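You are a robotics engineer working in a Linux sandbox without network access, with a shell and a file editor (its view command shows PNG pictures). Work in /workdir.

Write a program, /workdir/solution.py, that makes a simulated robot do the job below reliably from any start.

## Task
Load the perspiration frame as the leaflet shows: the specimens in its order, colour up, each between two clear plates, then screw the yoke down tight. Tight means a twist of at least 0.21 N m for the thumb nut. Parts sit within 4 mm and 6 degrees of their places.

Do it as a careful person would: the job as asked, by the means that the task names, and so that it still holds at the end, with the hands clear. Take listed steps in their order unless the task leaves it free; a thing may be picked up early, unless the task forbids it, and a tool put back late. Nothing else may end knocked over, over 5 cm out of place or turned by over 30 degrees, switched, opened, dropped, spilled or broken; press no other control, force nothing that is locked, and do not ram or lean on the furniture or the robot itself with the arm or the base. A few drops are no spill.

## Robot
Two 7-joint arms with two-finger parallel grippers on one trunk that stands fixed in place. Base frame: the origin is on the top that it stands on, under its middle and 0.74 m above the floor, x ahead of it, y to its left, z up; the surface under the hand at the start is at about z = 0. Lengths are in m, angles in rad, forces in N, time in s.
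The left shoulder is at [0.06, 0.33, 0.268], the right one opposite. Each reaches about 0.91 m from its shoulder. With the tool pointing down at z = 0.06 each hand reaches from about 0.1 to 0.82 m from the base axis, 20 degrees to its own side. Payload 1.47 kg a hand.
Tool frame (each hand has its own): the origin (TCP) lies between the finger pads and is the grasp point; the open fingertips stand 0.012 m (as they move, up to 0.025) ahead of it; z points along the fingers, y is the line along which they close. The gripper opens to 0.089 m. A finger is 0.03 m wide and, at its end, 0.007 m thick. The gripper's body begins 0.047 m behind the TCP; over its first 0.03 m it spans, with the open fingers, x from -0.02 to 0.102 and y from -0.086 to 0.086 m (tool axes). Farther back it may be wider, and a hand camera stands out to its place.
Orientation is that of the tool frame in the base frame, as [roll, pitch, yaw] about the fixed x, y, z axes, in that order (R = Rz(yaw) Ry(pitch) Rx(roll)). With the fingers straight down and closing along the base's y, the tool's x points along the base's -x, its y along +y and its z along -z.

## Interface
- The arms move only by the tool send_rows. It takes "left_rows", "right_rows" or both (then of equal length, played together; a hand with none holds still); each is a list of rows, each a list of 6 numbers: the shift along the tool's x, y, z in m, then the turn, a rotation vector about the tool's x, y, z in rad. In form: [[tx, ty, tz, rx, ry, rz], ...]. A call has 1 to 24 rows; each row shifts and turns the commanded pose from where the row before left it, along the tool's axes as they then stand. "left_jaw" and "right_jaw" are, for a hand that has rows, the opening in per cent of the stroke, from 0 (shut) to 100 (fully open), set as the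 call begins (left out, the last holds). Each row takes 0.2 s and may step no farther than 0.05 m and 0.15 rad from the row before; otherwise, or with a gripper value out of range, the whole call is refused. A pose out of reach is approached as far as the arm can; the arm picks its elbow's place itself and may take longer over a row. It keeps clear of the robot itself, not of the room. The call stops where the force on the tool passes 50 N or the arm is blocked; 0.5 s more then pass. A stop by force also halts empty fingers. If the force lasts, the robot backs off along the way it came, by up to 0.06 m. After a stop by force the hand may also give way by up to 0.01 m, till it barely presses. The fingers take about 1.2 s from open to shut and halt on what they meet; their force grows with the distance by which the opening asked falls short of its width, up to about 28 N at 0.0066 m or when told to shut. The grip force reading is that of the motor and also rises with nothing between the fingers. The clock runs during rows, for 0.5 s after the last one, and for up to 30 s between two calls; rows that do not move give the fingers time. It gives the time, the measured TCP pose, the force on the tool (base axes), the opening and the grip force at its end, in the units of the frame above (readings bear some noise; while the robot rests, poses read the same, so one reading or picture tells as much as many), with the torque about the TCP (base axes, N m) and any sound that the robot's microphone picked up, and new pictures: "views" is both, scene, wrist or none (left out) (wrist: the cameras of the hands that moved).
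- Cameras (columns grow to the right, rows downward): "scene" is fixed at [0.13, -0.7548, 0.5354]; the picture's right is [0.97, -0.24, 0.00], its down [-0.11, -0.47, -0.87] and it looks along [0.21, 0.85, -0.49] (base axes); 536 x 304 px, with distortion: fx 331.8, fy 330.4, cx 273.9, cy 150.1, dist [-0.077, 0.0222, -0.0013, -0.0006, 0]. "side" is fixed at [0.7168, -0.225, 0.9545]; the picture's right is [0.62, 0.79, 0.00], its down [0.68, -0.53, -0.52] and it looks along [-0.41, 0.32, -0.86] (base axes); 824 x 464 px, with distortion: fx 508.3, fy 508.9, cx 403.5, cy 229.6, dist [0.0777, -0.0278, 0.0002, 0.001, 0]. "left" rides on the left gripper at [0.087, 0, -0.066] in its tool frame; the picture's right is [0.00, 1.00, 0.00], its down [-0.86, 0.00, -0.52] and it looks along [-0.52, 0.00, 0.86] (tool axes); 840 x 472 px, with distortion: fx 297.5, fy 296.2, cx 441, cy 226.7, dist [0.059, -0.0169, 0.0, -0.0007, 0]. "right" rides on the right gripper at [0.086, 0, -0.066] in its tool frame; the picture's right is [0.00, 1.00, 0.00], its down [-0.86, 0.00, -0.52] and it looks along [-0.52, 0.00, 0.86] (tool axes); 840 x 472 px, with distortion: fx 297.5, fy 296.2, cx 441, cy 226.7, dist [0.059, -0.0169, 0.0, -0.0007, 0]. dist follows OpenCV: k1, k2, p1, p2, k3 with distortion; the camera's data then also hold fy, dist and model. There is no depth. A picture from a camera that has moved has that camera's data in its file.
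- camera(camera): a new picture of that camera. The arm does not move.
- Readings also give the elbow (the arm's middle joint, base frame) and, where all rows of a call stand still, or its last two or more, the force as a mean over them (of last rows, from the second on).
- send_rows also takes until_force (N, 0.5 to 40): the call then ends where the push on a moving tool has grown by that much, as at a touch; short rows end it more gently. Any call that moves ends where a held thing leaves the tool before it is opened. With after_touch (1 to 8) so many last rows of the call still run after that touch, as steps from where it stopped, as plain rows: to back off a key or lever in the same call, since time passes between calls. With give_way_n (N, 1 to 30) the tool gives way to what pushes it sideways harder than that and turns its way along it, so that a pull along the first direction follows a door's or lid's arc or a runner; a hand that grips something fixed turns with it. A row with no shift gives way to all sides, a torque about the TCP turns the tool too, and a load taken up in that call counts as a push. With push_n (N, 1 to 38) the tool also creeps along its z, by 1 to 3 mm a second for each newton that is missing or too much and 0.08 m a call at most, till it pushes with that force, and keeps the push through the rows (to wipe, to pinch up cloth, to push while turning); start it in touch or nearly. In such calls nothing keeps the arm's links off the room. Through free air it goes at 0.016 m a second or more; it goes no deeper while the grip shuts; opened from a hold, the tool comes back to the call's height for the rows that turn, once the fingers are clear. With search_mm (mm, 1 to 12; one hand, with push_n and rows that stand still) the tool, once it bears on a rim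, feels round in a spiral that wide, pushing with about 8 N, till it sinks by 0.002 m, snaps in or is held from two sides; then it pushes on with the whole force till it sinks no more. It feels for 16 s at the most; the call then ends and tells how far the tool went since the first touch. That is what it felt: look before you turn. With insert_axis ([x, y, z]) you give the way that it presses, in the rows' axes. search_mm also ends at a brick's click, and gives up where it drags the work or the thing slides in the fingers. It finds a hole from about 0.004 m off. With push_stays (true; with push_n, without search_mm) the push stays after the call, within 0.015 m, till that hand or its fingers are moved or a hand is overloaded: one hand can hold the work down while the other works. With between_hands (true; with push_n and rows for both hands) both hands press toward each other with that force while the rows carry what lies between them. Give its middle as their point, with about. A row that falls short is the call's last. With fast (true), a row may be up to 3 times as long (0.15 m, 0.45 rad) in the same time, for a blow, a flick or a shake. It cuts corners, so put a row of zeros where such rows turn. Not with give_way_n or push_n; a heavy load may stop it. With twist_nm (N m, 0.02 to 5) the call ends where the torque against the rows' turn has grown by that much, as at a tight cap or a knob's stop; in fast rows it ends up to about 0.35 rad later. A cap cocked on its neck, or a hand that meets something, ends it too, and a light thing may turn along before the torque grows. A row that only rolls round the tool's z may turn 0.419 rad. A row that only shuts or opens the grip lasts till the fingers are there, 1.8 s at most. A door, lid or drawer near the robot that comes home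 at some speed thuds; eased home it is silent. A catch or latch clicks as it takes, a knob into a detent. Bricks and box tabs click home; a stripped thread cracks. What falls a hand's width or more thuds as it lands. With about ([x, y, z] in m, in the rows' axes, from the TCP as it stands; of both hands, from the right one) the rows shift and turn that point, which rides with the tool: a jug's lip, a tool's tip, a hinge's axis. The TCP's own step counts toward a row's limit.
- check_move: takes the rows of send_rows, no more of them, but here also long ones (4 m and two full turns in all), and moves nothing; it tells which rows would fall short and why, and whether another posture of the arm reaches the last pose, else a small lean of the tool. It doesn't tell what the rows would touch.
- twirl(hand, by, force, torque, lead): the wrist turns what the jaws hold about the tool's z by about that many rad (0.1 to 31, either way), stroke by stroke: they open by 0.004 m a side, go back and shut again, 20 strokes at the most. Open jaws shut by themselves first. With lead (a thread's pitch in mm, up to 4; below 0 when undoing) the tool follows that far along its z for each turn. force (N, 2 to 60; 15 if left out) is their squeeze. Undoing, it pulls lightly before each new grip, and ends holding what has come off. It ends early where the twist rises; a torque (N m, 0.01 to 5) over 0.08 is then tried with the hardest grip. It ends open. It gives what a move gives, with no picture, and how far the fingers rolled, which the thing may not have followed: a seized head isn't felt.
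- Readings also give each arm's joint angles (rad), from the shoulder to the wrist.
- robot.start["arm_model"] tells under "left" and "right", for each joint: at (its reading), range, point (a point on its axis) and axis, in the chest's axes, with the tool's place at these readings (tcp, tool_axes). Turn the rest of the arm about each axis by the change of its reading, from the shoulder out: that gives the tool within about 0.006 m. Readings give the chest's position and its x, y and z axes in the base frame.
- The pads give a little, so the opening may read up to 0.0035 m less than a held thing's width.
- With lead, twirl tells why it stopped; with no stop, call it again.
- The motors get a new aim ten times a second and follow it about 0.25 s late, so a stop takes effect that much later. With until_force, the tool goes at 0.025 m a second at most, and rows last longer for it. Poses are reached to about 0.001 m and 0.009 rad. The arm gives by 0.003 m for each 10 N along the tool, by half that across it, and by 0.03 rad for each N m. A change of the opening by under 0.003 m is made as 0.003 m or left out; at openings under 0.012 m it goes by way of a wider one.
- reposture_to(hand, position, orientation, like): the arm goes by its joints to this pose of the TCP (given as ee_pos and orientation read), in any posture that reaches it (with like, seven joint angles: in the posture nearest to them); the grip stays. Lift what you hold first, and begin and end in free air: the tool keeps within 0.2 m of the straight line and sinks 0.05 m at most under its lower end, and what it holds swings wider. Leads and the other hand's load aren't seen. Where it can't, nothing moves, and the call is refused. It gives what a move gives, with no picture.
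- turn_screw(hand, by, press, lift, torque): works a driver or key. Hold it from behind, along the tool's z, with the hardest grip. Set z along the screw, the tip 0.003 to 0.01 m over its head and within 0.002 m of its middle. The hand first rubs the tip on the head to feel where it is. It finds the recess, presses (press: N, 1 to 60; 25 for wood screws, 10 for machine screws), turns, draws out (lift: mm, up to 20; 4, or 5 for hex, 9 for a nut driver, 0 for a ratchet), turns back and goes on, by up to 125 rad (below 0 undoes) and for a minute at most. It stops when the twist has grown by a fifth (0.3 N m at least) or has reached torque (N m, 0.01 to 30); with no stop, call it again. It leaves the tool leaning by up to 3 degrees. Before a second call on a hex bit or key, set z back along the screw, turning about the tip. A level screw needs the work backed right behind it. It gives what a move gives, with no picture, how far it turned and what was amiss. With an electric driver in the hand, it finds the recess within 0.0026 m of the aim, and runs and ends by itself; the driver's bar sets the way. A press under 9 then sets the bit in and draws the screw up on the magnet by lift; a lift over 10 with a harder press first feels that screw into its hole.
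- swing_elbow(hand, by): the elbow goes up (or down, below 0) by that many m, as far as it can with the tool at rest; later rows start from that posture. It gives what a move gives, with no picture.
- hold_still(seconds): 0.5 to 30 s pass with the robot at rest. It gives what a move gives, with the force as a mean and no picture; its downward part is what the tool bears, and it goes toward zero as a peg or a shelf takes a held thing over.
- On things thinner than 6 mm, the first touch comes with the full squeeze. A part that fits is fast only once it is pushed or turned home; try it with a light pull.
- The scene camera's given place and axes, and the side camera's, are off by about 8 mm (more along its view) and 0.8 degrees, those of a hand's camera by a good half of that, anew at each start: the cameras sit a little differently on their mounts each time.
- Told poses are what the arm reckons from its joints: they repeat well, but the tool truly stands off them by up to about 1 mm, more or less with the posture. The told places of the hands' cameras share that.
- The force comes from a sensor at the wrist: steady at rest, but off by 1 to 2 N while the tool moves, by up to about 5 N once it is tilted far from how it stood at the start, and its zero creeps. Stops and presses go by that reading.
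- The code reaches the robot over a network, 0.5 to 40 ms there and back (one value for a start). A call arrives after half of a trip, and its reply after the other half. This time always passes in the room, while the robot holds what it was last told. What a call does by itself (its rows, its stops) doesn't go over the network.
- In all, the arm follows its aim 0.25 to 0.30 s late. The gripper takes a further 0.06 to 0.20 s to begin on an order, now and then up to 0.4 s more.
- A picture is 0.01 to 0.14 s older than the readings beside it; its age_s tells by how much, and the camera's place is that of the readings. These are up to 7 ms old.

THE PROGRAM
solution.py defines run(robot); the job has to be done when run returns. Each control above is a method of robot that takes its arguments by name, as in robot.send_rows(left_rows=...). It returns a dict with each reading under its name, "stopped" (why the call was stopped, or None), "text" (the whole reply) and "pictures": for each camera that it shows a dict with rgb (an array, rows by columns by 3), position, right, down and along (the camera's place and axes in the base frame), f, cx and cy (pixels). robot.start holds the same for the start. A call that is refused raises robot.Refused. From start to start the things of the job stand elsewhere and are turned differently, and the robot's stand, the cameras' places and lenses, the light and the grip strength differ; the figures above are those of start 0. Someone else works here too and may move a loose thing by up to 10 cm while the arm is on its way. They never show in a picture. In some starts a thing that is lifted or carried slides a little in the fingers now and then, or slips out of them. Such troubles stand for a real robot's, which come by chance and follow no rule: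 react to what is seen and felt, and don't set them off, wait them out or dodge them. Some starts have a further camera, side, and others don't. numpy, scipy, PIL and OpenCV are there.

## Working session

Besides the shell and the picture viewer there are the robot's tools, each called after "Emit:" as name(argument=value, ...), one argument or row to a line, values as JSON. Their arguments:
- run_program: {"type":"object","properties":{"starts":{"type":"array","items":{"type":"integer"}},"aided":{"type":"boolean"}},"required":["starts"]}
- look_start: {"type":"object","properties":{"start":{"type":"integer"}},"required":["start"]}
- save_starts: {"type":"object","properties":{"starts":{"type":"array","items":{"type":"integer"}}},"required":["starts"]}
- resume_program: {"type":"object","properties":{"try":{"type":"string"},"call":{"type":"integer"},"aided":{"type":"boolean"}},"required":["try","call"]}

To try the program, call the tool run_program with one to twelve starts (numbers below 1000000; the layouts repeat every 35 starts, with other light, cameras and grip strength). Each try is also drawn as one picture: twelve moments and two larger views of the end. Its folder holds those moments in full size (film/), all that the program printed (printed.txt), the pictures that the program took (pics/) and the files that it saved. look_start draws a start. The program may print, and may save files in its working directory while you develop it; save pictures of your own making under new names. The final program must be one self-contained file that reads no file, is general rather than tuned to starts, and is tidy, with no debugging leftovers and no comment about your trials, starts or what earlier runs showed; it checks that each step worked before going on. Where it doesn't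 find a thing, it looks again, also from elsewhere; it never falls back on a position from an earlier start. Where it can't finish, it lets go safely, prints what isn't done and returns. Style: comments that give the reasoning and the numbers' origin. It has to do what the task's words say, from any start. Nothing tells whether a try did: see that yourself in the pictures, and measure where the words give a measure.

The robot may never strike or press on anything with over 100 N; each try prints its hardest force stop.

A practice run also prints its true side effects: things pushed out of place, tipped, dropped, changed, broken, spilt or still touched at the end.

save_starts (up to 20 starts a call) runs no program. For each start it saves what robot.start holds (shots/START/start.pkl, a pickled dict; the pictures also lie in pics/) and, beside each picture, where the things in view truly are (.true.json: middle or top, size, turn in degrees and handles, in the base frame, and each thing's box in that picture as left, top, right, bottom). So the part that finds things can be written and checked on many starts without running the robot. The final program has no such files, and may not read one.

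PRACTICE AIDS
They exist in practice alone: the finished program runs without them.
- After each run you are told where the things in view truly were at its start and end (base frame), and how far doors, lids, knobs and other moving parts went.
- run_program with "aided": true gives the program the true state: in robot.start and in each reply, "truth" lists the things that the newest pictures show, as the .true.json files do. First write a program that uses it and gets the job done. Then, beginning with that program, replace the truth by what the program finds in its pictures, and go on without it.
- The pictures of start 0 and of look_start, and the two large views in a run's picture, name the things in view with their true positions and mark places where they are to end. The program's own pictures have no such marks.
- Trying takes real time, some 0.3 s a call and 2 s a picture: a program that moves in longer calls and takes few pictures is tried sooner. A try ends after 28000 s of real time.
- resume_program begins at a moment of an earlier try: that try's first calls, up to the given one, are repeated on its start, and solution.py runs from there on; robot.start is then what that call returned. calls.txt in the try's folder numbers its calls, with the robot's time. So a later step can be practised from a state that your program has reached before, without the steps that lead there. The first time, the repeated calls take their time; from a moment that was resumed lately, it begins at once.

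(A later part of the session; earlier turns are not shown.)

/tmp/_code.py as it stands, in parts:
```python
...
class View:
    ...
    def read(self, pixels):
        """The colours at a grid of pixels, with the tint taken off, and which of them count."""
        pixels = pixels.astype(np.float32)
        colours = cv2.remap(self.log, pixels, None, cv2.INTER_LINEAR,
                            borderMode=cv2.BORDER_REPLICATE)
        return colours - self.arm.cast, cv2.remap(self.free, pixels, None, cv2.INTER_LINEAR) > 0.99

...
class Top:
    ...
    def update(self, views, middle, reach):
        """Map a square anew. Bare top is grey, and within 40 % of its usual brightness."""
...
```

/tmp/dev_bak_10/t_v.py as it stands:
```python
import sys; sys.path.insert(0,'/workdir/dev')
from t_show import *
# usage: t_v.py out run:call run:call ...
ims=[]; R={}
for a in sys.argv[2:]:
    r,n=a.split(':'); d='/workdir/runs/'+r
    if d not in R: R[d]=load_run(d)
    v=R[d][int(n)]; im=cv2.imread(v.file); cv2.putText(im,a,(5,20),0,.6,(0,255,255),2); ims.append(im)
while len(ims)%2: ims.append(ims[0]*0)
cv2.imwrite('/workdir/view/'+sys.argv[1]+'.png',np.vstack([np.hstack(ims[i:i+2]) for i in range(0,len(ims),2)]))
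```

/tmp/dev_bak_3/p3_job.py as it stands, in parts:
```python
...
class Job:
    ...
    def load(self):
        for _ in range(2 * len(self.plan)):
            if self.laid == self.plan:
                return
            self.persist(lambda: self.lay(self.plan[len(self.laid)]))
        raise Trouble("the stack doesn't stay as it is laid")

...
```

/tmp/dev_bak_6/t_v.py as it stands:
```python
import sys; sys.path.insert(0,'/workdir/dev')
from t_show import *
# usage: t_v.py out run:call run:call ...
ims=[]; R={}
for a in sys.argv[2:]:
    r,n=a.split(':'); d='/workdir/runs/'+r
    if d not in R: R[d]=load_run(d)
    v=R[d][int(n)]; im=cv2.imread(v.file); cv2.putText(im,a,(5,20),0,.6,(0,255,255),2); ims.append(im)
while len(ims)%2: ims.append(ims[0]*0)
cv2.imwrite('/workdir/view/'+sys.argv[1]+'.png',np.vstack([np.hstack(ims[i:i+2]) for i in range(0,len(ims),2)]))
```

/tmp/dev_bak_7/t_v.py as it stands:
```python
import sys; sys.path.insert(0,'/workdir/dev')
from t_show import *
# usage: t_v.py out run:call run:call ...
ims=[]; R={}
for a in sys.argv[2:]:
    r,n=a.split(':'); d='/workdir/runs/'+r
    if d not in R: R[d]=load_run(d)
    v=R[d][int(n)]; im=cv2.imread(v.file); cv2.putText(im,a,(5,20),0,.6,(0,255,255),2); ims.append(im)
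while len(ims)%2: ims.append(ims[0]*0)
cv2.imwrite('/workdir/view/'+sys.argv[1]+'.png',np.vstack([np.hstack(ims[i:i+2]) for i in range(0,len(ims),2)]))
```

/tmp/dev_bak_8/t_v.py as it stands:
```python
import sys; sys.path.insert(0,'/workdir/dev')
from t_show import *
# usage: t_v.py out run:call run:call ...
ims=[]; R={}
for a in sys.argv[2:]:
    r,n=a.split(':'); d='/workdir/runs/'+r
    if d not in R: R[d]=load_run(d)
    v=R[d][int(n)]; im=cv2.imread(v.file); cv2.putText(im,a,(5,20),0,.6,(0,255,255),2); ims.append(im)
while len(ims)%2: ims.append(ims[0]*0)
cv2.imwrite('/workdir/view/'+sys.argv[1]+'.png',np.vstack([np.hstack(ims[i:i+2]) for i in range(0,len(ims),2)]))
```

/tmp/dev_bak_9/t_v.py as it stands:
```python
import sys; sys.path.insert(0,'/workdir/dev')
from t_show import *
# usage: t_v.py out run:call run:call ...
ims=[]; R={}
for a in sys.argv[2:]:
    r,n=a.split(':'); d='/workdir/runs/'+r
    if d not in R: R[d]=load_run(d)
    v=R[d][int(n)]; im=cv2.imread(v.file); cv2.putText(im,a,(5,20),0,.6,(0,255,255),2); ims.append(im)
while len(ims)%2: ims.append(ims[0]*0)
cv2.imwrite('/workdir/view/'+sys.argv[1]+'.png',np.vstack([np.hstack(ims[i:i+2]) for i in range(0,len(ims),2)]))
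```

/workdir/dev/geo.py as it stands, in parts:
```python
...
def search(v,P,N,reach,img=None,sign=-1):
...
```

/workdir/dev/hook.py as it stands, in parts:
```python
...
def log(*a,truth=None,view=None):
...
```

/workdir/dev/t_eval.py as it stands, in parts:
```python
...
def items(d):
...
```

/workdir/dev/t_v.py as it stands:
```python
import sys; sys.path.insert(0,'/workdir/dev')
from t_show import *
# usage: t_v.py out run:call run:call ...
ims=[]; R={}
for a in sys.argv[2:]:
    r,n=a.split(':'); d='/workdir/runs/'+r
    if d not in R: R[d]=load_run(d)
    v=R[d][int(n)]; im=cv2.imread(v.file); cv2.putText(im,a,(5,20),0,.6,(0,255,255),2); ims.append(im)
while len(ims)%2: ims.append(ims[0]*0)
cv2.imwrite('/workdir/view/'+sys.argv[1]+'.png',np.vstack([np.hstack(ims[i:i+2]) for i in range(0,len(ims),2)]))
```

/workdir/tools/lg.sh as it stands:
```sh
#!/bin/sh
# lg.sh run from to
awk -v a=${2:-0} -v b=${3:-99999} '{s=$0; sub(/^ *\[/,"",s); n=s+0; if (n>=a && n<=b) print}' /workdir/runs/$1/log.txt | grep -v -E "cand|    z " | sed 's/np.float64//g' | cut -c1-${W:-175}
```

```bash
cd /workdir; python3 dev/t_v.py a 052_start153:522 052_start153:855 052_start157:400 052_start157:580 2>&1 | tail -2; W=150 tools/lg.sh 052_start153 95 470 | grep -v "check:\|cand\|IK\|calib\|repost\|frame [01]" | cut -c1-150 | head -70
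```

```text
[105]   RECOVER red specimen 2.92 [ -29.2 -316.2   13.6] [1. 2.] | true [0.3 0.9] foot -1.4 yaw -0.2 tilt 3
[105] LAY red specimen
[105]   holds [((1.89), [0.0, 0.0, -0.0, 0.0, 0.0]), ((1.89), [3.142, 0.0, -0.0, 0.0, 0.0]), ((1.78), [0.0, 0.014, -0.0, 0.0, 0.0])]
[113]   low True [ 0.3  0.1 -0.3 -0.1  0.2  0. ]
[114]   pick failed 0.0335
[126]   RECOVER red specimen 2.92 [ -29.  -324.6   14.8] [-1. -2.] | true [-0.1 -0.1] foot -2.5 yaw 0.2 tilt 3
[126]   NOTE pull clear [-64.67 -26.79   0.  ] 613 215
[126]   NOTE shove red specimen [ 69.4  11.1 -13.1   1.9  -0.9   0. ] 4
[133]     dragged [0.7 0.5 0.  0.2 0.2 0.3] [1.4 1.1 2.6]
[161]   NOTE no swing [ 1.73 -0.79 -0.41  2.63 -0.3   1.27 -1.38]
[169]   NOTE no swing [ 1.73 -0.79 -0.41  2.63 -0.3   1.27 -1.38]
[182]   RECOVER red specimen 2.97 [ -94.6 -336.4   14.4] [-0.  2.] | true [-0.   0.4] foot -2.2 yaw -0.2 tilt 3
[182]   NOTE pull clear [ 32.34 -13.39   0.  ] 330 181
[182]   NOTE shove red specimen [ 28.2 -21.3 -13.3  -1.8  -0.5  -0. ] 4
[188]     dragged [-0.1  0.3  0.4  0.1 -0.1 -0.2] [-1.4  1.3  3.8]
[207]   RECOVER red specimen 2.91 [ -66.2 -354.7   14.4] [1. 1.] | true [0.4 0.3] foot -2.2 yaw 0.4 tilt 3
[207]   NOTE pull clear [-64.67 -26.79   0.  ] 360 197
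[207]   NOTE shove red specimen [-69.6 -10.  -12.5  -1.4   1.2   0. ] 4
[207]   holds [((2.37), [3.142, 0.0, -0.0, 0.0, 0.0]), ((2.35), [0.0, 0.0, -0.0, 0.0, 0.0]), ((2.25), [0.0, 0.014, -0.0, 0.0, 0.0])]
[220]   low True [ 0.  -0.6  0.  -0.1 -0.1 -0.2]
[221]   pick failed 0.032
[241]   RECOVER red specimen 2.92 [ -66.1 -358.2   14.6] [1. 1.] | true [-0.3  0.8] foot -2.3 yaw 0.1 tilt 3
[241]   NOTE pull clear [-64.67 -26.79   0.  ] 365 207
[241]   NOTE shove red specimen [-69.5 -10.6 -13.   -0.8   1.    0. ] 4
[241]   holds [((2.64), [3.142, 0.0, -0.0, 0.0, 0.0]), ((2.48), [0.0, -0.03, -0.0, 0.0, 0.0]), ((2.36), [3.142, -0.014, -0.0, 0.0, 0.0])]
[254]   low True [ 0.4  0.1  0.1 -0.3 -0.2 -0.2]
[255]   pick failed 0.0324
[267]   RECOVER red specimen 2.94 [ -65.2 -372.5   15. ] [1. 0.] | true [-0.3  0.6] foot -2.8 yaw -0.0 tilt 3
[267]   NOTE pull clear [-64.67 -26.79   0.  ] 374 199
[267]   NOTE shove red specimen [-69.5 -10.5 -13.6  -0.4   0.9   0. ] 4
[267]   holds [((2.74), [3.142, -0.03, -0.0, 0.0, 0.0]), ((2.55), [0.0, 0.0, -0.0, 0.0, 0.0]), ((1.88), [3.142, 0.0, -0.0, 0.0, 0.0])]
[277]   low True [-0.   0.8  0.9  0.1  0.   0.2]
[278]   pick failed 0.0328
[290]   RECOVER red specimen 2.93 [ -64.9 -386.3   13.5] [0. 1.] | true [-0.3  1. ] foot -1.3 yaw 0.0 tilt 3
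[290]   NOTE pull clear [-64.67 -26.79   0.  ] 383 186
[290]   NOTE shove red specimen [-69.1 -11.8 -12.5  -0.8   0.5   0. ] 4
[290]   holds [((1.7), [0.0, -0.014, -0.0, 0.0, 0.0]), ((1.4), [3.142, 0.0, -0.0, 0.0, 0.0]), ((1.33), [0.0, 0.03, -0.0, 0.0, 0.0])]
[298]   low True [-0.3 -0.6 -0.7 -0.4 -0.1 -0. ]
[299]   pick failed 0.0331
[319]   RECOVER red specimen 2.91 [ -65.1 -400.2   13.7] [1. 2.] | true [-0.2  0.6] foot -1.5 yaw 0.2 tilt 3
[319]   NOTE pull clear [-64.67 -26.79   0.  ] 385 222
[319]   NOTE shove red specimen [-68.9 -13.5 -12.3  -1.9   0.6   0. ] 4
[319]   holds [((1.54), [3.142, -0.03, -0.0, 0.0, 0.0]), ((1.34), [3.142, 0.0, -0.0, 0.0, 0.0]), ((1.31), [0.0, -0.03, -0.0, 0.0, 0.0])]
[328]   low False [-0.4  0.4  1.4  0.2 -0.1 -0. ]
[329]   pick failed 0.0328
[348]   RECOVER red specimen 2.92 [ -65.6 -404.9   10.2] [-4.  1.] | true [ 0.1 -1.4] foot 2.0 yaw -0.2 tilt 3
[348]   NOTE pull clear [-64.67 -26.79   0.  ] 378 198
[348]   NOTE shove red specimen [69.4 12.4 -4.9 -0.8 -4.3 -0. ] 4
[348]   holds [((0.97), [0.0, 0.014, -0.0, -0.0, 0.0]), ((0.89), [3.142, -0.014, -0.0, -0.0, 0.0]), ((0.85), [0.0, -0.03, -0.0, -0.0, 0.0])]
[365]   low True [ 0.6  0.2 -4.  -0.3  0.2 -0.1]
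[366]   pick failed 0.032
[385]   RECOVER red specimen 2.92 [ -66.4 -410.7   13.8] [-1.  0.] | true [-0.1 -1.1] foot -1.6 yaw -0.6 tilt 3
[385]   NOTE pull clear [-64.67 -26.79   0.  ] 407 210
[385]   NOTE shove red specimen [ 69.4  10.8 -12.4  -0.4  -1.1  -0. ] 4
[385]   holds [((1.79), [3.142, 0.014, -0.0, -0.0, 0.0]), ((1.7), [3.142, -0.014, -0.0, -0.0, 0.0]), ((1.69), [0.0, -0.014, -0.0, -0.0, 0.0])]
[394]   low True [-0.1 -0.2 -1.  -0.2  0.4  0.3]
[395]   pick failed 0.0324
[410]   RECOVER red specimen 2.9 [ -66.  -421.6   13.4] [1. 1.] | true [0.4 0.7] foot -1.2 yaw 0.2 tilt 3
[410]   NOTE pull clear [-64.67 -26.79   0.  ] 411 215
[410]   NOTE shove red specimen [-69.4 -10.8 -12.   -0.8   0.8   0. ] 4
[410]   holds [((1.79), [3.142, -0.03, -0.0, 0.0, 0.0]), ((1.76), [3.142, -0.014, -0.0, 0.0, 0.0]), ((1.54), [3.142, 0.0, -0.0, 0.0, 0.0])]
[419]   low True [ 0.1 -0.  -0.6 -0.2  0.1 -0.1]
[420]   pick failed 0.0331
[435]   RECOVER red specimen 2.9 [ -66.4 -435.3   10.2] [ 5. -1.] | true [0.4 1.1] foot 2.0 yaw -0.8 tilt 3
[435]   NOTE pull clear [-64.67 -26.79   0.  ] 400 216
[435]   NOTE shove red specimen [-69.8 -10.4  -4.5   0.8   4.6  -0. ] 4
[435]   holds [((0.53), [0.0, 0.03, 0.0, 0.0, 0.0]), ((0.17), [3.142, -0.014, 0.0, 0.0, 0.0]), ((0.17), [0.0, 0.014, 0.0, 0.0, 0.0])]
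[448]   low True [ 0.2 -0.2 -3.9  0.  -0.  -0.1]
[449]   pick failed 0.0324
[464]   RECOVER red specimen 2.91 [ -64.7 -431.2   13.9] [-1. -2.] | true [-0.2 -0.8] foot -1.7 yaw -0.1 tilt 3
```

View /workdir/view/a.png

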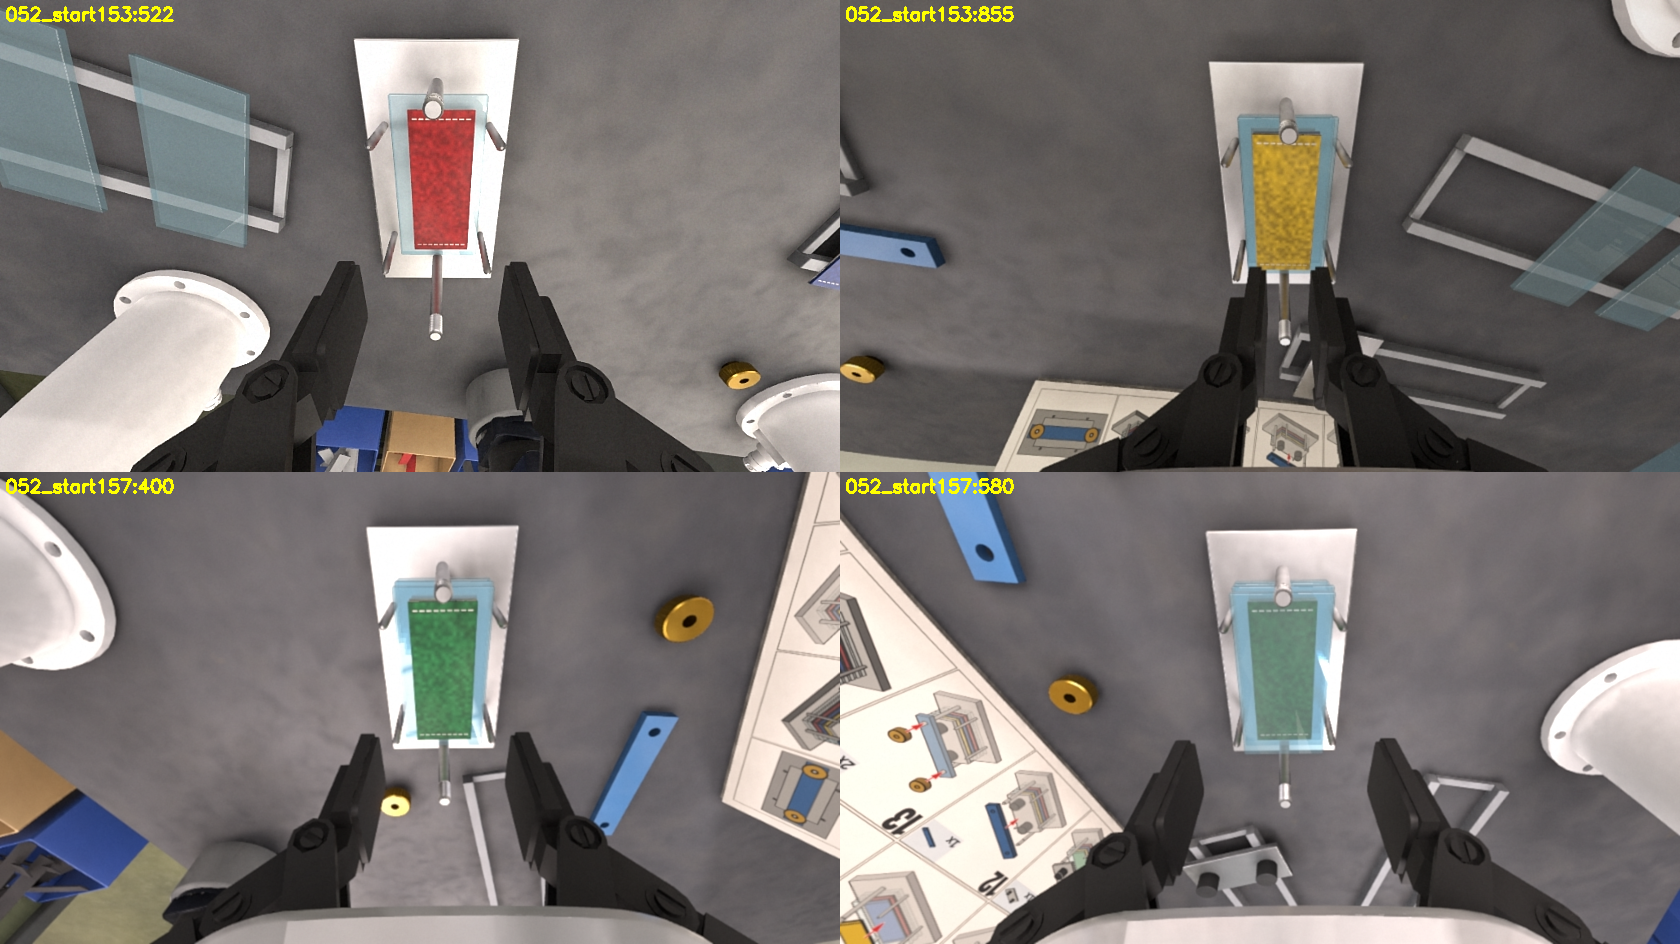

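```bash
cd /workdir; grep -n camera runs/052_start153/calls.txt | awk -F: '{print $2}' | awk '$1>95 && $1<300 {printf "%s ", $1}'; echo; W=150 tools/lg.sh 052_start153 464 522 | grep -v "check:\|cand\|IK\|calib\|repost\|frame [01]" | cut -c1-150 | head -20; grep -E "^(109|110|111|112|113|114|250|251|252|253|254|255) " runs/052_start153/trace.txt | cut -c1-120
```

```text
98 101 105 119 123 126 178 182 192 204 207 226 238 241 260 264 267 283 287 290 
[464]   RECOVER red specimen 2.91 [ -64.7 -431.2   13.9] [-1. -2.] | true [-0.2 -0.8] foot -1.7 yaw -0.1 tilt 3
[464]   NOTE pull clear [-64.67 -26.79   0.  ] 430 242
[464]   NOTE shove red specimen [ 70.2   2.2 -12.6   2.3  -0.8   0. ] 4
[464]   NOTE a red specimen can't be picked up
[467] LAY red specimen
[467]   holds [((2.1), [3.142, 0.014, 0.0, -0.0, 0.0]), ((1.99), [3.142, 0.0, 0.0, -0.0, 0.0]), ((1.97), [3.142, -0.014, 0.0, -0.0, 0.0])]
[476]   low False [-0.8  0.5  1.1  0.3 -0.3 -0.2]
[483]   NOTE set aside [414.7 -58.8   2.3] 0.0242
[485]   holds [((2.3), [0.0, 0.0, -0.0, -0.0, 0.0]), ((2.3), [3.142, 0.0, -0.0, -0.0, 0.0]), ((2.13), [0.0, 0.014, -0.0, -0.0, 0.0])]
[488]   size red specimen [1.] [ 1.1  0.1 -0.2 -0.1  0.2 -0.4] | true [-0.4 -0.1] foot 0.2 yaw -0.1 tilt 0
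[491]   size red specimen [1.] [ 0.2 -0.1 -0.3 -0.1 -0.1 -0. ] | true [-0.6 -0.1] foot 0.3 yaw -0.1 tilt 0
[496]   low True [-0.1  0.3  1.   0.   0.   0.1]
[501]   aim 0.93 [-0.5  0.3 -0.7 -0.  -0.2 -0.1] 0.93 [-0.3  0.2 -1.  -0.1 -0.4 -0.1] | true [ 0.8 -0.6] foot -0.1 yaw -0.0 tilt 0
[518]   lowered [-0.   0.3  0.4  0.1 -0.2 -0.1]
[521]   laid | true [-0.2 -2.3] foot 0.2 yaw 0.0 tilt 0
[522]   inspect 0.85 [ 0.1 -2.6 -0.2  0.   0.  -0.1] | true [0.  0.4] foot -0.0 yaw 0.1 tilt 0
[522] LAY clear plate
109 send l 5 {'until_force': 12} t175.9 [ 290.4 -179.8   66.2] [ 0.2  0.4 -0.7] gap 53.8 [ 0.68  0.6   0.55  1.79 -0.42 
110 send l 3 {} t177.1 [ 289.9 -180.2   60. ] [ 0.5  0.2 -0.5] gap 53.8 [ 0.68  0.61  0.55  1.79 -0.42  0.9   1.66] 
111 send l 9 {'until_force': 3.5} t179.5 [ 289.4 -178.8   36.2] [ 0.   0.  -0.9] gap 53.8 [ 0.67  0.66  0.55  1.8  -0.46
112 send l 7 {'until_force': 3.5} t181.0 [ 290.2 -179.2   35.7] [-0.3  0.6  0.4] gap 53.8 [ 0.68  0.66  0.55  1.8  -0.47
113 send l 3 {} t182.2 [ 290.2 -179.    36.6] [ 0.1  0.2 -0.4] gap 53.8 [ 0.68  0.66  0.55  1.8  -0.47  0.85  1.69] 
114 send l 1 {'left_jaw': 35.99542379065545} t183.6 [ 290.7 -180.4   40.4] [0.1 1.2 5. ] gap 33.5 [ 0.67  0.65  0.55  1.
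250 send l 3 {} t387.5 [ 261.9 -227.6   61.3] [ 0.2  0.7 -0.4] gap 53.4 [ 1.58  0.66 -0.43  1.67  0.3   0.89  1.29] 
251 send l 9 {'until_force': 3.5} t389.9 [ 261.7 -227.1   37.2] [ 0.1  0.7 -0.5] gap 53.4 [ 1.57  0.7  -0.41  1.68  0.32
252 send l 7 {'until_force': 3.5} t391.7 [ 262.8 -227.9   36.3] [0.  1.2 0. ] gap 53.8 [ 1.56  0.7  -0.4   1.68  0.33  0
253 send l 7 {'until_force': 3.5} t393.5 [ 262.7 -227.4   36.2] [-0.3  0.8  0.5] gap 53.4 [ 1.56  0.7  -0.4   1.68  0.33
254 send l 3 {} t394.7 [ 262.6 -227.1   37.1] [-0.2  0.7 -1.1] gap 53.4 [ 1.56  0.7  -0.4   1.68  0.33  0.84  1.27] 
255 send l 1 {'left_jaw': 35.9950057874486} t395.9 [ 263.  -228.    39.4] [0.  0.8 2.5] gap 32.4 [ 1.56  0.69 -0.4   1.6
```

```bash
cd /workdir; python3 dev/t_v.py a 052_start153:101 052_start153:105 052_start153:238 052_start153:287 2>&1 | tail -2; python3 -c "
from PIL import Image
im=Image.open('view/a.png'); print(im.size)"
```

```text
(1680, 944)
```

View /workdir/view/a.png

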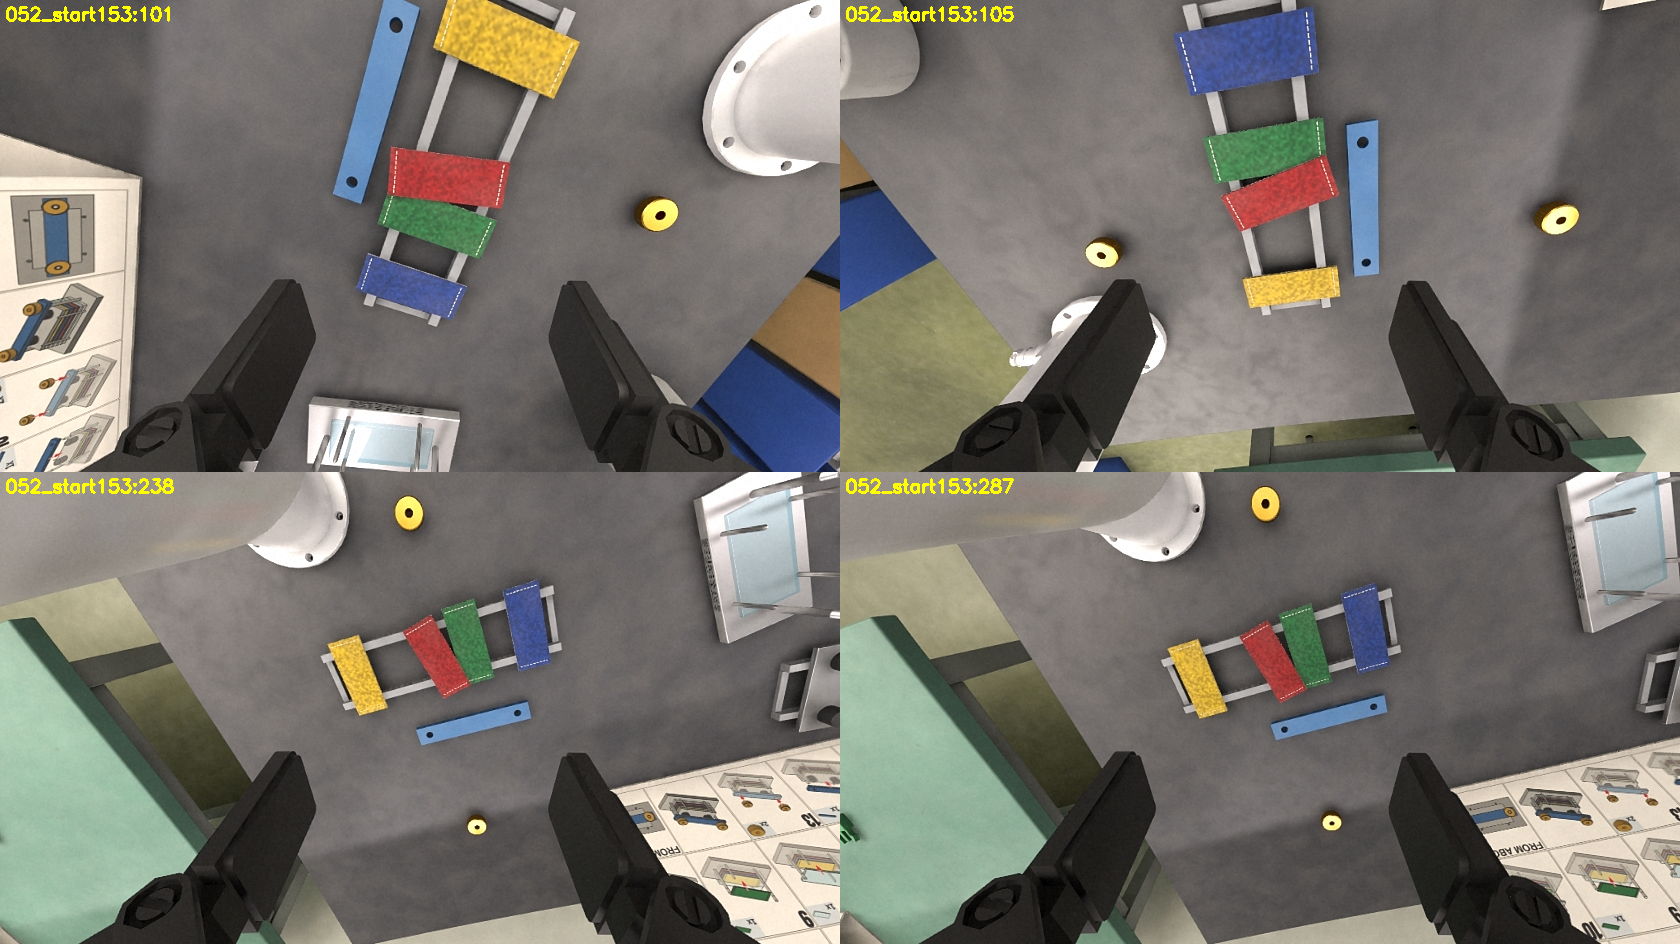

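```bash
cd /workdir; python3 - <<'EOF'
import glob,re
for d in sorted(glob.glob('runs/04[4-9]_*')+glob.glob('runs/05[1-2]_*')):
    try: L=open(d+'/log.txt').read().splitlines()
    except: continue
    last=None; ev=[]
    for l in L:
        m=re.search(r'RECOVER (.+?) ([-\d.]+) \[ *([-\d.]+) +([-\d.]+) +([-\d.]+) *\] .*tilt (\d+)',l)
        if m:
            x,y,z=map(float,m.group(3,4,5)); last=(m.group(1).split()[0],round(z),int(m.group(6)), abs(x)<100 and abs(y)<60)
            if not last[3] and z>8: ev.append('%s%d/%d'%(last[0][:2],last[1],last[2]))
        elif 'pick failed' in l and last and not last[3] and last[1]>8: ev.append('X')
        elif 'dragged' in l and last and not last[3] and last[1]>8: ev.append('D')
    if ev: print(d[5:],' '.join(ev))
EOF
```

```text
045_start39 re12/0 gr12/0 re13/0 D ye11/0 D ye13/0 D ye13/0
045_start46 cl16/0
045_start73 ye18/22
045_start80 re13/0 re13/0 ye13/0 pr16/0
045_start94 cl11/0 D cl13/2 X cl12/2 D
047_start105 cl8/19 pr13/0
047_start47 bl14/0
047_start48 cl9/162 X cl8/162 cl12/0
047_start49 pr11/0
047_start50 bl14/0
047_start51 ye13/0 ye13/0 X ye13/0 D ye13/0 D ye13/0 D ye13/13 X ye12/12 D ye12/0 D ye12/0 D ye12/0 sp53/0
047_start52 cl10/0
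047_start53 cl10/20 X
047_start55 pr13/0
049_start127 cl10/0 gr8/10 gr9/10 X gr10/10 D gr8/9 gr8/9 cl10/0 cl9/0 pr13/0
049_start135 cl11/0 pr12/0
049_start136 pr12/0
049_start139 cl8/7 cl10/0 X cl11/0 D pr13/0 pr12/0
051_start141 cl11/0
051_start142 cl14/0
051_start143 pr12/0
051_start144 re12/0 re13/0 cl11/0 ye12/0 D ye13/0 pr12/0
051_start145 sp13/167
051_start149 cl11/0
051_start150 re12/0 re12/0 ye12/0
052_start152 th14/90
052_start153 re14/3 X re15/3 D re14/3 D re14/3 X re15/3 X re15/3 X re14/3 X re14/3 X re10/3 X re14/3 X re13/3 X re10/3 X re14/3
052_start155 cl11/0
052_start156 pr12/0
052_start157 cl10/20 X
052_start158 cl11/0
052_start159 pr12/0
052_start160 re13/0
052_start161 cl15/1
052_start162 re12/13 cl11/0 cl11/0 cl10/0
052_start163 cl10/0
```

```bash
cd /workdir; ls runs/047_start51 | head -20; sed -n 1,200p dev/hook.py | head -120; W=150 tools/lg.sh 047_start51 1 2000 | grep -E "RECOVER yellow|pick failed|pull clear|dragged|slide" | cut -c1-130 | head -40
```

```text
calls.txt
film
film.png
log.pkl
log.txt
pics
printed.txt
solution.py
states.pkl
trace.txt

# ---- development logging
import pickle, time, builtins
def say(*a):
    with open('log.txt','a') as f: builtins.print(*a,file=f)
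class Spy:
    def __init__(s, robot):
        s.r=robot; s.start=robot.start; s.Refused=robot.Refused; s.log=[]; s.tag=''; s.n=0; s.troubles=0; s.inject=None; s.trace=open('trace.txt','w'); s.count={}; s.truth=robot.start.get('truth'); s.state={}
        s.note(robot.start)
        global SPY; SPY=s
    def note(s,rep):
        if rep.get('truth'): s.truth=rep['truth']
        s.state.update({k:v for k,v in rep.items() if k not in('pictures','arm_model','text','truth')})
        for cam,p in rep.get('pictures',{}).items():
            k=s.count[cam]=s.count.get(cam,-1)+1
            s.log.append(dict({a:b for a,b in p.items() if a!='rgb'},cam=cam,k=k,n=s.n,tag=s.tag,state=dict(s.state),truth=rep.get('truth')))
    def __getattr__(s,name):
        def f(**k):
            s.n+=1
            if name=='camera':
                import sys; f=sys._getframe(2); s.tag=f.f_code.co_name
            rep=s.inject(s,name,k) if s.inject else None
            try:
                if rep is None: rep=getattr(s.r,name)(**k)
            except s.Refused as e: s.n-=1; say('  [%d] NOTE REFUSED'%s.n,name,e,np.round(k.get('like',[]),2)); raise
            s.note(rep)
            h=k.get('hand') or ('left' if 'left_rows' in k else 'right' if 'right_rows' in k else None)
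            if h and name!='check_move': builtins.print(s.n,name[:4],h[0],len(k.get(h+'_rows',[])),{a:b for a,b in k.items() if 'rows' not in a and a not in('hand','position','orientation','like')},'t%.1f'%rep['t'],(1000*np.array(rep[h+'_ee_pos'])).round(1),np.array(rep[h+'_ft_force']),'gap %.1f'%(1000*rep[h+'_finger_gap']),np.array(rep[h+'_joint angles']),(rep['stopped'] or '')[:40],file=s.trace,flush=True)
            if rep['stopped'] and 'as much as was asked' not in rep['stopped']: say('  [%d] %s stopped: %s'%(s.n,name,rep['stopped'].split(';')[0]))
            elif rep['stopped'] and VERBOSE: h='left' if 'left_rows' in k else 'right'; say('  [%d] touch z=%.1f'%(s.n,1000*rep[h+'_ee_pos'][2]),rep[h+'_ft_force'],rep[h+'_torque'],rep['stopped'][:22])
            if name=='reposture_to' and np.abs(np.subtract(k['like'],rep[k['hand']+'_joint angles'])).max()>0.05: say('  [%d] reposture'%s.n,k['hand'],np.round(k['like'],2),rep[k['hand']+'_joint angles'])
            if name=='check_move' and 'short' in rep['text']: say('  [%d] check:'%s.n,rep['text'].split('(row')[-1][:75])
            for l in rep['text'].split('\n'):
                if any(w in l.split(':')[0] for w in('sound','hear','micro')): say('  [%d]'%s.n,l)
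            return rep
        return f
    def save(s): pickle.dump(s.log,open('log.pkl','wb'))

np.set_printoptions(precision=2,suppress=True,linewidth=200)
SPY=None; VERBOSE=False
NM={'frame':'frame base','clear plate':'acrylic plate','pressure plate':'pressure plate','yoke':'yoke bar','thumb nut':'thumb nut'}
def six(p): return np.r_[p[:3,3]*1000,np.degrees(rotation_vector(p[:3,:3]))].round(1)
def log(*a,truth=None,view=None):
    x=[]
    if truth and SPY and SPY.truth:
        k,p=truth; c=[t for t in SPY.truth if t['name']==NM.get(k.name,'webbing specimen')]
        if c:
            t=min(c,key=lambda t:np.linalg.norm(np.array(t['centre'])-p[:3,3])); d=apply(inverse(p),t['centre'])*1000
            x=['| true',d[:2].round(1),'foot %.1f'%(t['foot_top_z'][0]*1000-p[2,3]*1000),'yaw %.1f'%np.degrees(wrap(2*(np.radians(t['yaw'])-heading(p)))/2),'tilt',t['tilt']]
    say('[%d]'%(SPY.n if SPY else 0),*a,*x)

STATES={}
def dump(job):
    st={k:v for k,v in SPY.start.items() if k not in('truth','text')}
    st['pictures']={c:{k:v for k,v in p.items() if k!='rgb'} for c,p in st['pictures'].items()}
    STATES[SPY.n]=dict(start=st,wanted={k.name:v for k,v in job.wanted.items()},parts=[(p.kind.name,p.pose,p.score,p.fallen,p.overturned) for p in job.parts],laid=[k.name for k in job.laid],plan=[k.name for k in job.plan],loads=[a.load and a.load.name for a in job.pilot.arms],
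        attrs=copy.deepcopy({k:v for k,v in vars(job).items() if isinstance(v,(float,int,np.ndarray)) or k=='nuts'}),leaflet=job.pilot.leaflet,readings=dict(SPY.state),
        arms=[(a.mount,a.calibrated,a.cast,a.shade,a.grip,a.span) for a in job.pilot.arms],truth=SPY.truth,first=job.first_seen and job.first_seen.pose)
    STATES[SPY.n]['bare']=np.packbits(job.top.bare)
    pickle.dump(STATES,open('states.pkl','wb'))
def restore(robot,S):
    K={k.name:k for k in KIT}; now=dict(robot.start); spy=Spy(robot); spy.start=S['start']; job=Job(spy)
    job.pilot.arms[0].readings.update(S['readings']); job.pilot.arms[0].readings.update(now)
    spy.state.update(S['readings'])
    job.wanted={K[k]:v for k,v in S['wanted'].items()}; job.parts=[Part(K[k],*r) for k,*r in S['parts']]
    job.laid=[K[k] for k in S['laid']]; job.plan=[K[k] for k in S['plan']]
    b=S['bare']; job.top.bare=np.unpackbits(b)[:567*567].reshape(567,567) if b.ndim==1 else cv2.resize((b>0).astype(np.uint8),(567,567),interpolation=0)
    job.top.rooms=.003*cv2.distanceTransform(job.top.bare,cv2.DIST_L2,5)
    for a,l in zip(job.pilot.arms,S['loads']): a.load=K.get(l); a.target=a.pose
    vars(job).update(S['attrs']); job.first_seen=Part(FRAME,S.get('first',job.frame)); job.pilot.set_room(S['leaflet'])
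    for a,r in zip(job.pilot.arms,S['arms']): a.mount,a.calibrated,a.cast,a.shade,a.grip,a.span=r
    return spy,job
def drive(robot,job,work=None):
    t=time.time()
    try: (work or job.work)(); print('DONE')
    except (Trouble,robot.Refused) as e: print('TROUBLE',e); dump(job)
    finally: robot.save(); print('real',round(time.time()-t))
    job.withdraw()
[152]   pick failed 0.0483
[164]   NOTE pull clear [ -0. -35.   0.] 209 34
[170]     dragged [-1.1 -0.4  5.2  0.1  0.   0. ] [-0.8  1.2  4.2]
[180]   NOTE pull clear [ -7.65 -18.48   0.  ] 84 28
[186]     dragged [ 0.8 -0.5 -0.1 -0.1  0.1 -0. ] [0.3 0.3 2.9]
[197]   NOTE pull clear [0. 0. 0.] 0 0
[347]   RECOVER yellow specimen 2.95 [-273.1  276.1   12.9] [0. 0.] | true [0.7 0.3] foot -0.5 yaw -0.3 tilt 0
[369]   RECOVER yellow specimen 2.93 [-273.   278.6   13.1] [-0.  0.] | true [ 0.8 -0.1] foot -0.7 yaw -0.4 tilt 0
[379]   pick failed 0.0326
[399]   RECOVER yellow specimen 2.95 [-275.7  282.3   12.9] [-0.  1.] | true [ 0.7 -0.6] foot -0.5 yaw -0.1 tilt 0
[399]   NOTE pull clear [ 46.19 -19.13   0.  ] 199 180
[405]     dragged [ 0.4 -0.6 -0.3  0.4  0.1  0.1] [-1.6  0.2  3.1]
[416]   RECOVER yellow specimen 2.96 [-317.9  258.    13.2] [ 0. -0.] | true [1.  0.3] foot -0.8 yaw -0.3 tilt 0
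[416]   NOTE pull clear [ 32.34 -13.39   0.  ] 201 160
[422]     dragged [-0.5  0.7  0.2  0.1 -0.2  0.4] [-2.3  0.6  3.6]
[433]   RECOVER yellow specimen 2.95 [-348.7  242.    13.2] [0. 0.] | true [ 0.3 -0.3] foot -0.8 yaw -0.4 tilt 0
[433]   NOTE pull clear [ 64.67 -26.79   0.  ] 247 168
[440]     dragged [1.1 0.3 0.2 0.1 0.1 0. ] [-1.4  0.6  3.2]
[451]   RECOVER yellow specimen 2.94 [-407.3  207.2   13. ] [-11.  -6.] | true [ 1.1 -0.3] foot -12.6 yaw -0.9 tilt 13
[461]   pick failed 0.0333
[473]   RECOVER yellow specimen 2.92 [-410.3  210.9   12.3] [-10.  -6.] | true [ 0.7 -0.1] foot -11.9 yaw -1.6 tilt 12
[473]   NOTE pull clear [ 64.67 -26.79   0.  ] 211 189
[480]     dragged [ 0.  -0.3 -0.9 -0.2 -0.3  0. ] [-1.6  1.2  3.8]
[496]   RECOVER yellow specimen 2.24 [-474.3  177.7    3. ] [-1.  1.] | true [ 3.1 -2.6] foot 9.4 yaw -0.5 tilt 0
[496]   NOTE pull clear [ 64.67 -26.79   0.  ] 141 69
[503]     dragged [-0.2  0.5 -9.6  0.2 -0.1 -0.1] [-1.3  0.3  5.6]
[514]   RECOVER yellow specimen 1.98 [-532.3  142.2    0.2] [-2.  1.] | true [ 2.2 -3.5] foot 12.2 yaw -0.1 tilt 0
[514]   NOTE pull clear [ 64.67 -26.79   0.  ] 171 110
[521]     dragged [  0.7   1.1 -12.5   0.4   0.2   0.4] [-0.2 -0.2  3.4]
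[532]   RECOVER yellow specimen 2.06 [-587.   104.2    5.2] [ 3. -2.] | true [-2.5  0.8] foot 7.2 yaw -0.4 tilt 0
[554]   pick failed 0.032
[566]   RECOVER yellow specimen 2.94 [-589.1   98.6   12.2] [ 0. -0.] | true [-0.  -0.2] foot -0.2 yaw -0.1 tilt 0
[566]   NOTE pull clear [ 64.67 -26.79   0.  ] 163 118
[573]     dragged [-0.5  1.2 -0.  -0.3 -0.3 -0. ] [-0.7  0.6  3.9]
[584]   RECOVER yellow specimen 2.95 [-644.9   64.1   12.4] [-0. -1.] | true [ 0.1 -0.4] foot -0.4 yaw -0.5 tilt 0
[584]   NOTE pull clear [ 64.67 -26.79   0.  ] 230 199
[591]     dragged [-1.2 -0.4  0.1 -0.1 -0.1  0.3] [0.5 0.3 4.3]
[603]   RECOVER yellow specimen 2.95 [-707.    26.7   12.2] [-1. -0.] | true [-0.1 -0. ] foot -0.2 yaw 0.0 tilt 0
[603]   NOTE pull clear [0. 0. 0.] 284 284
[691]   pick failed 0.0496
```

```bash
cd /workdir; cat > tools/racks.py <<'EOF'
import glob,pickle,sys,numpy as np
for pat in sys.argv[1:]:
  for d in sorted(glob.glob('runs/'+pat)):
    try: L=pickle.load(open(d+'/log.pkl','rb'))
    except Exception as e: continue
    first={};last={}
    for e in L:
        for t in e.get('truth') or []:
            if t['name'] not in('acrylic plate','webbing specimen','pressure plate','yoke bar','thumb nut','frame base'):
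                k=(t['name'],t.get('id'),tuple(np.round(sorted(t['size']),2)))
                tr=last.setdefault(k,[])
                # track by nearest
                c=np.array(t['centre']); 
                m=[x for x in tr if x['n']<e['n'] or x['e'] is not e]
                best=min(m,key=lambda x:np.linalg.norm(x['c']-c),default=None)
                if best is None or (np.linalg.norm(best['c']-c)>0.12 and len(tr)<(2 if k[0]=='plate rest' and e['n']<40 else 1)): tr.append(dict(c0=c,y0=t['yaw'],c=c,y=t['yaw'],n=e['n'],e=e))
                else: best.update(c=c,y=t['yaw'],n=e['n'],e=e)
    out=['%s %.0fmm %.0fdeg'%(k[0],1000*np.linalg.norm(x['c']-x['c0']),x['y']-x['y0']) for k,tr in last.items() for x in tr if np.linalg.norm(x['c']-x['c0'])>0.012]
    if out: print(d[5:],out)
EOF
python3 - <<'EOF'
import pickle
L=pickle.load(open('/workdir/runs/047_start51/log.pkl','rb'))
seen=set()
for e in L:
    for t in e.get('truth') or []:
        if t['name']=='plate rest' and len(seen)<3 and tuple(t['centre']) not in seen: seen.add(tuple(t['centre'])); print(e['n'],t)
EOF
python3 tools/racks.py '04[4-9]_*' '05[12]_*'
```

```text
0 {'name': 'plate rest', 'centre': [0.454, 0.474, 0.006], 'size': [0.28, 0.078, 0.012], 'yaw': -103.0, 'tilt': 0, 'foot_top_z': [0.0, 0.012]}
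0 {'name': 'plate rest', 'centre': [0.213, 0.494, 0.006], 'size': [0.28, 0.078, 0.012], 'yaw': -93.0, 'tilt': 0, 'foot_top_z': [0.0, 0.012]}
33 {'name': 'plate rest', 'centre': [0.243, -0.097, 0.006], 'size': [0.29, 0.078, 0.012], 'yaw': -108.0, 'tilt': 0, 'foot_top_z': [0.0, 0.012]}
045_start39 ['plate rest 58mm 0deg']
045_start80 ['plate rest 32mm 0deg']
047_start51 ['plate rest 435mm 40deg']
049_start127 ['plate rest 32mm -9deg']
051_start144 ['plate rest 59mm 0deg']
051_start150 ['plate rest 17mm 0deg']
052_start152 ['plate rest 28mm -9deg']
052_start153 ['plate rest 127mm -1deg']
```

```bash
cd /workdir; W=170 tools/lg.sh 051_start144 1 2000 | grep -E "slide|slid |dragged|RECOVER (yellow|red)" | cut -c1-170 | head -30; python3 - <<'EOF'
import pickle,numpy as np
for r in ('051_start144','045_start39'):
  L=pickle.load(open('/workdir/runs/%s/log.pkl'%r,'rb'))
  last=None
  for e in L:
    for t in e.get('truth') or []:
        if t['name']=='plate rest' and t['size'][0]>0.285 and t['centre']!=last: last=t['centre']; print(r,e['n'],t['centre'],t['yaw'])
EOF
python3 dev/t_v.py a 047_start51:365 047_start51:369 047_start51:566 047_start51:603 2>&1 | tail -1; grep camera runs/047_start51/calls.txt | awk '$1>340 && $1<400 {printf "%s ", $1}'
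```

```text
[111]   RECOVER red specimen 2.72 [ -50.6 -289.7   12.5] [-0. -1.] | true [-1.9  0.7] foot -0.5 yaw 0.6 tilt 0
[140]   RECOVER red specimen 2.72 [ -51.1 -289.    13.3] [ 0. -0.] | true [-1.5  0. ] foot -1.3 yaw 0.4 tilt 0
[147]   NOTE slide red specimen True [-85.79 -27.19   0.  ] [ 843.7  -84.3   39.1 -161.7  -25.   -59. ] [ 0.29  0.85  0.02  1.37 -0.03  0.23  0.02] | true [-1.5  0. ] foo
[169]     slid [ 753.1 -112.8   38.3] [ 0.2 -0.2  0.2]
[356]   RECOVER yellow specimen 2.64 [ -46.  -356.7   12.4] [ 0. -1.] | true [-1.2  1.6] foot -0.7 yaw 0.4 tilt 0
[364]   NOTE slide yellow specimen False [-26.63  -8.46   0.  ] [ 873.7  -74.    42.9 -155.8  -24.2  -70.5] [ 0.3   0.95 -0.    1.28 -0.02  0.07  0.02] | true [-1.2  1.6]
[368]     dragged [ 0.5 -0.6  0.4  0.2  0.6  0. ] [ 1.5 -0.3  3.8]
[368]     slid [846.1 -82.2  43. ] [ 1.5 -0.3  3.8]
[393]   RECOVER yellow specimen 2.67 [ -46.8 -330.8   13.1] [ 0. -1.] | true [-1.6  0.8] foot -1.4 yaw 0.1 tilt 0
[400]   NOTE slide yellow specimen True [-125.59  -40.62    0.  ] [ 879.2  -71.1   38.2 -155.7  -24.6  -70.5] [ 0.29  0.98  0.01  1.23 -0.01  0.08  0.  ] | true [-1.6  0.
[430]     slid [ 749.1 -113.1   38.2] [ 0.4 -0.4  0.8]
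051_start144 31 [0.783, -0.105, 0.006] 18.0
051_start144 173 [0.777, -0.106, 0.006] 18.0
051_start144 381 [0.756, -0.112, 0.006] 18.0
051_start144 440 [0.726, -0.122, 0.006] 18.0
045_start39 32 [0.783, -0.105, 0.006] 18.0
045_start39 206 [0.776, -0.107, 0.006] 18.0
045_start39 401 [0.758, -0.114, 0.006] 18.0
045_start39 443 [0.755, -0.115, 0.006] 18.0
045_start39 495 [0.728, -0.124, 0.006] 18.0
344 347 362 365 369 384 387 399 
```

```bash
cd /workdir; grep -E "^(40[0-9]|41[0-9]|42[0-9]|43[01]) " runs/051_start144/trace.txt | cut -c1-95; python3 dev/t_v.py a 047_start51:365 047_start51:369 051_start144:393 051_start144:440 2>&1 | tail -1
```

```text
400 send r 22 {'right_jaw': 22.497187851518557} t767.9 [851.5 -81.6 139.8] [ 0.3 -0.6  0.1] gap
401 send r 4 {} t769.2 [879.2 -71.6  56. ] [ 0.4 -0.9  0. ] gap 19.5 [ 0.3   1.32  0.01  0.85 -
402 send r 12 {'until_force': 3.5} t772.2 [879.5 -70.6  38.3] [ 0.2 -0.5  0. ] gap 19.5 [ 0.29 
403 send r 5 {'until_force': 8} t773.7 [877.7 -71.3  38.3] [ 0.  -0.8  0. ] gap 19.5 [ 0.29  1.
404 send r 5 {'until_force': 8} t775.4 [873.2 -73.   38. ] [-0.1 -0.4  0.2] gap 19.5 [ 0.29  1.
405 send r 5 {'until_force': 8} t777.1 [868.1 -74.1  38.7] [ 0.6 -0.5  1.1] gap 19.5 [ 0.29  1.
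406 send r 5 {'until_force': 8} t778.8 [862.9 -76.2  38.3] [ 0.5 -0.4  1.3] gap 19.5 [ 0.29  1.
407 send r 5 {'until_force': 8} t780.5 [857.9 -77.1  38.5] [ 0.  -0.3  1.1] gap 19.5 [ 0.29  1.
408 send r 5 {'until_force': 8} t782.2 [853.9 -79.3  38.4] [ 0.2 -0.6  0. ] gap 19.5 [ 0.29  1.
409 send r 5 {'until_force': 8} t783.9 [849.  -80.1  38. ] [ 0.2 -1.   0.4] gap 19.5 [ 0.29  1.
410 send r 5 {'until_force': 8} t785.5 [844.1 -82.1  39. ] [ 0.5 -0.4  0.9] gap 19.5 [ 0.29  1.
411 send r 5 {'until_force': 8} t787.2 [839.7 -83.1  37.9] [ 0.4 -1.   1.1] gap 19.5 [ 0.29  1.
412 send r 5 {'until_force': 8} t788.9 [835.1 -85.2  38.8] [ 0.4 -0.9  0.2] gap 19.5 [ 0.29  1.
413 send r 5 {'until_force': 8} t790.6 [829.9 -86.6  38.6] [ 0.3 -0.3  0.7] gap 19.5 [ 0.29  1.
414 send r 5 {'until_force': 8} t792.3 [825.1 -88.   38.2] [ 0.2 -0.5  0.2] gap 19.5 [ 0.29  1.
415 send r 5 {'until_force': 8} t794.0 [820.4 -89.8  39.1] [ 0.2 -0.6  0.6] gap 19.5 [ 0.29  1.
416 send r 5 {'until_force': 8} t795.7 [815.7 -91.3  38.7] [ 0.4 -0.8  1.7] gap 19.5 [ 0.29  1.
417 send r 5 {'until_force': 8} t797.4 [811.  -92.2  37.6] [ 0.7 -1.   0.4] gap 19.5 [ 0.29  1.
418 send r 5 {'until_force': 8} t799.1 [806.6 -94.7  38.3] [ 0.3 -0.6  0.1] gap 19.5 [ 0.29  1.
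419 send r 5 {'until_force': 8} t800.8 [801.9 -95.5  39.3] [ 1.2 -1.2  2.7] gap 19.5 [ 0.29  1.
420 send r 5 {'until_force': 8} t802.4 [796.  -97.6  37.4] [ 0.8 -0.6  0.1] gap 19.5 [ 0.29  1.
421 send r 5 {'until_force': 8} t804.1 [791.7 -99.   38.7] [ 0.5 -0.6  0.2] gap 19.5 [ 0.29  1.
422 send r 5 {'until_force': 8} t805.8 [ 787.  -100.2   38.8] [ 0.3 -0.6  1. ] gap 19.5 [ 0.29 
423 send r 5 {'until_force': 8} t807.5 [ 782.6 -102.5   38. ] [ 0.6 -0.7  1.1] gap 19.5 [ 0.28 
424 send r 5 {'until_force': 8} t809.2 [ 777.9 -103.2   38.7] [ 0.3 -0.8  0.3] gap 19.5 [ 0.29 
425 send r 5 {'until_force': 8} t810.9 [ 773.  -105.3   38.6] [ 0.3 -0.8  1.6] gap 19.5 [ 0.29 
426 send r 5 {'until_force': 8} t812.6 [ 767.9 -106.7   38.5] [ 0.4 -0.5  1. ] gap 19.5 [ 0.29 
427 send r 5 {'until_force': 8} t814.2 [ 763.7 -107.8   38.1] [ 0.5 -0.5  0. ] gap 19.5 [ 0.29 
428 send r 5 {'until_force': 8} t816.0 [ 758.7 -109.9   38.4] [ 0.3 -0.4  0.3] gap 19.5 [ 0.26 
429 send r 5 {'until_force': 8} t817.6 [ 753.8 -111.3   38.2] [ 0.4 -0.8  0.5] gap 19.1 [ 0.29 
430 send r 5 {'until_force': 8} t819.3 [ 749.1 -113.1   38.2] [ 0.4 -0.4  0.8] gap 19.5 [ 0.29 
431 send r 5 {} t820.9 [ 720.5 -122.5  138.7] [ 0.5 -0.6 -0.1] gap 19.5 [ 0.28  0.57  0.02  1.9
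```

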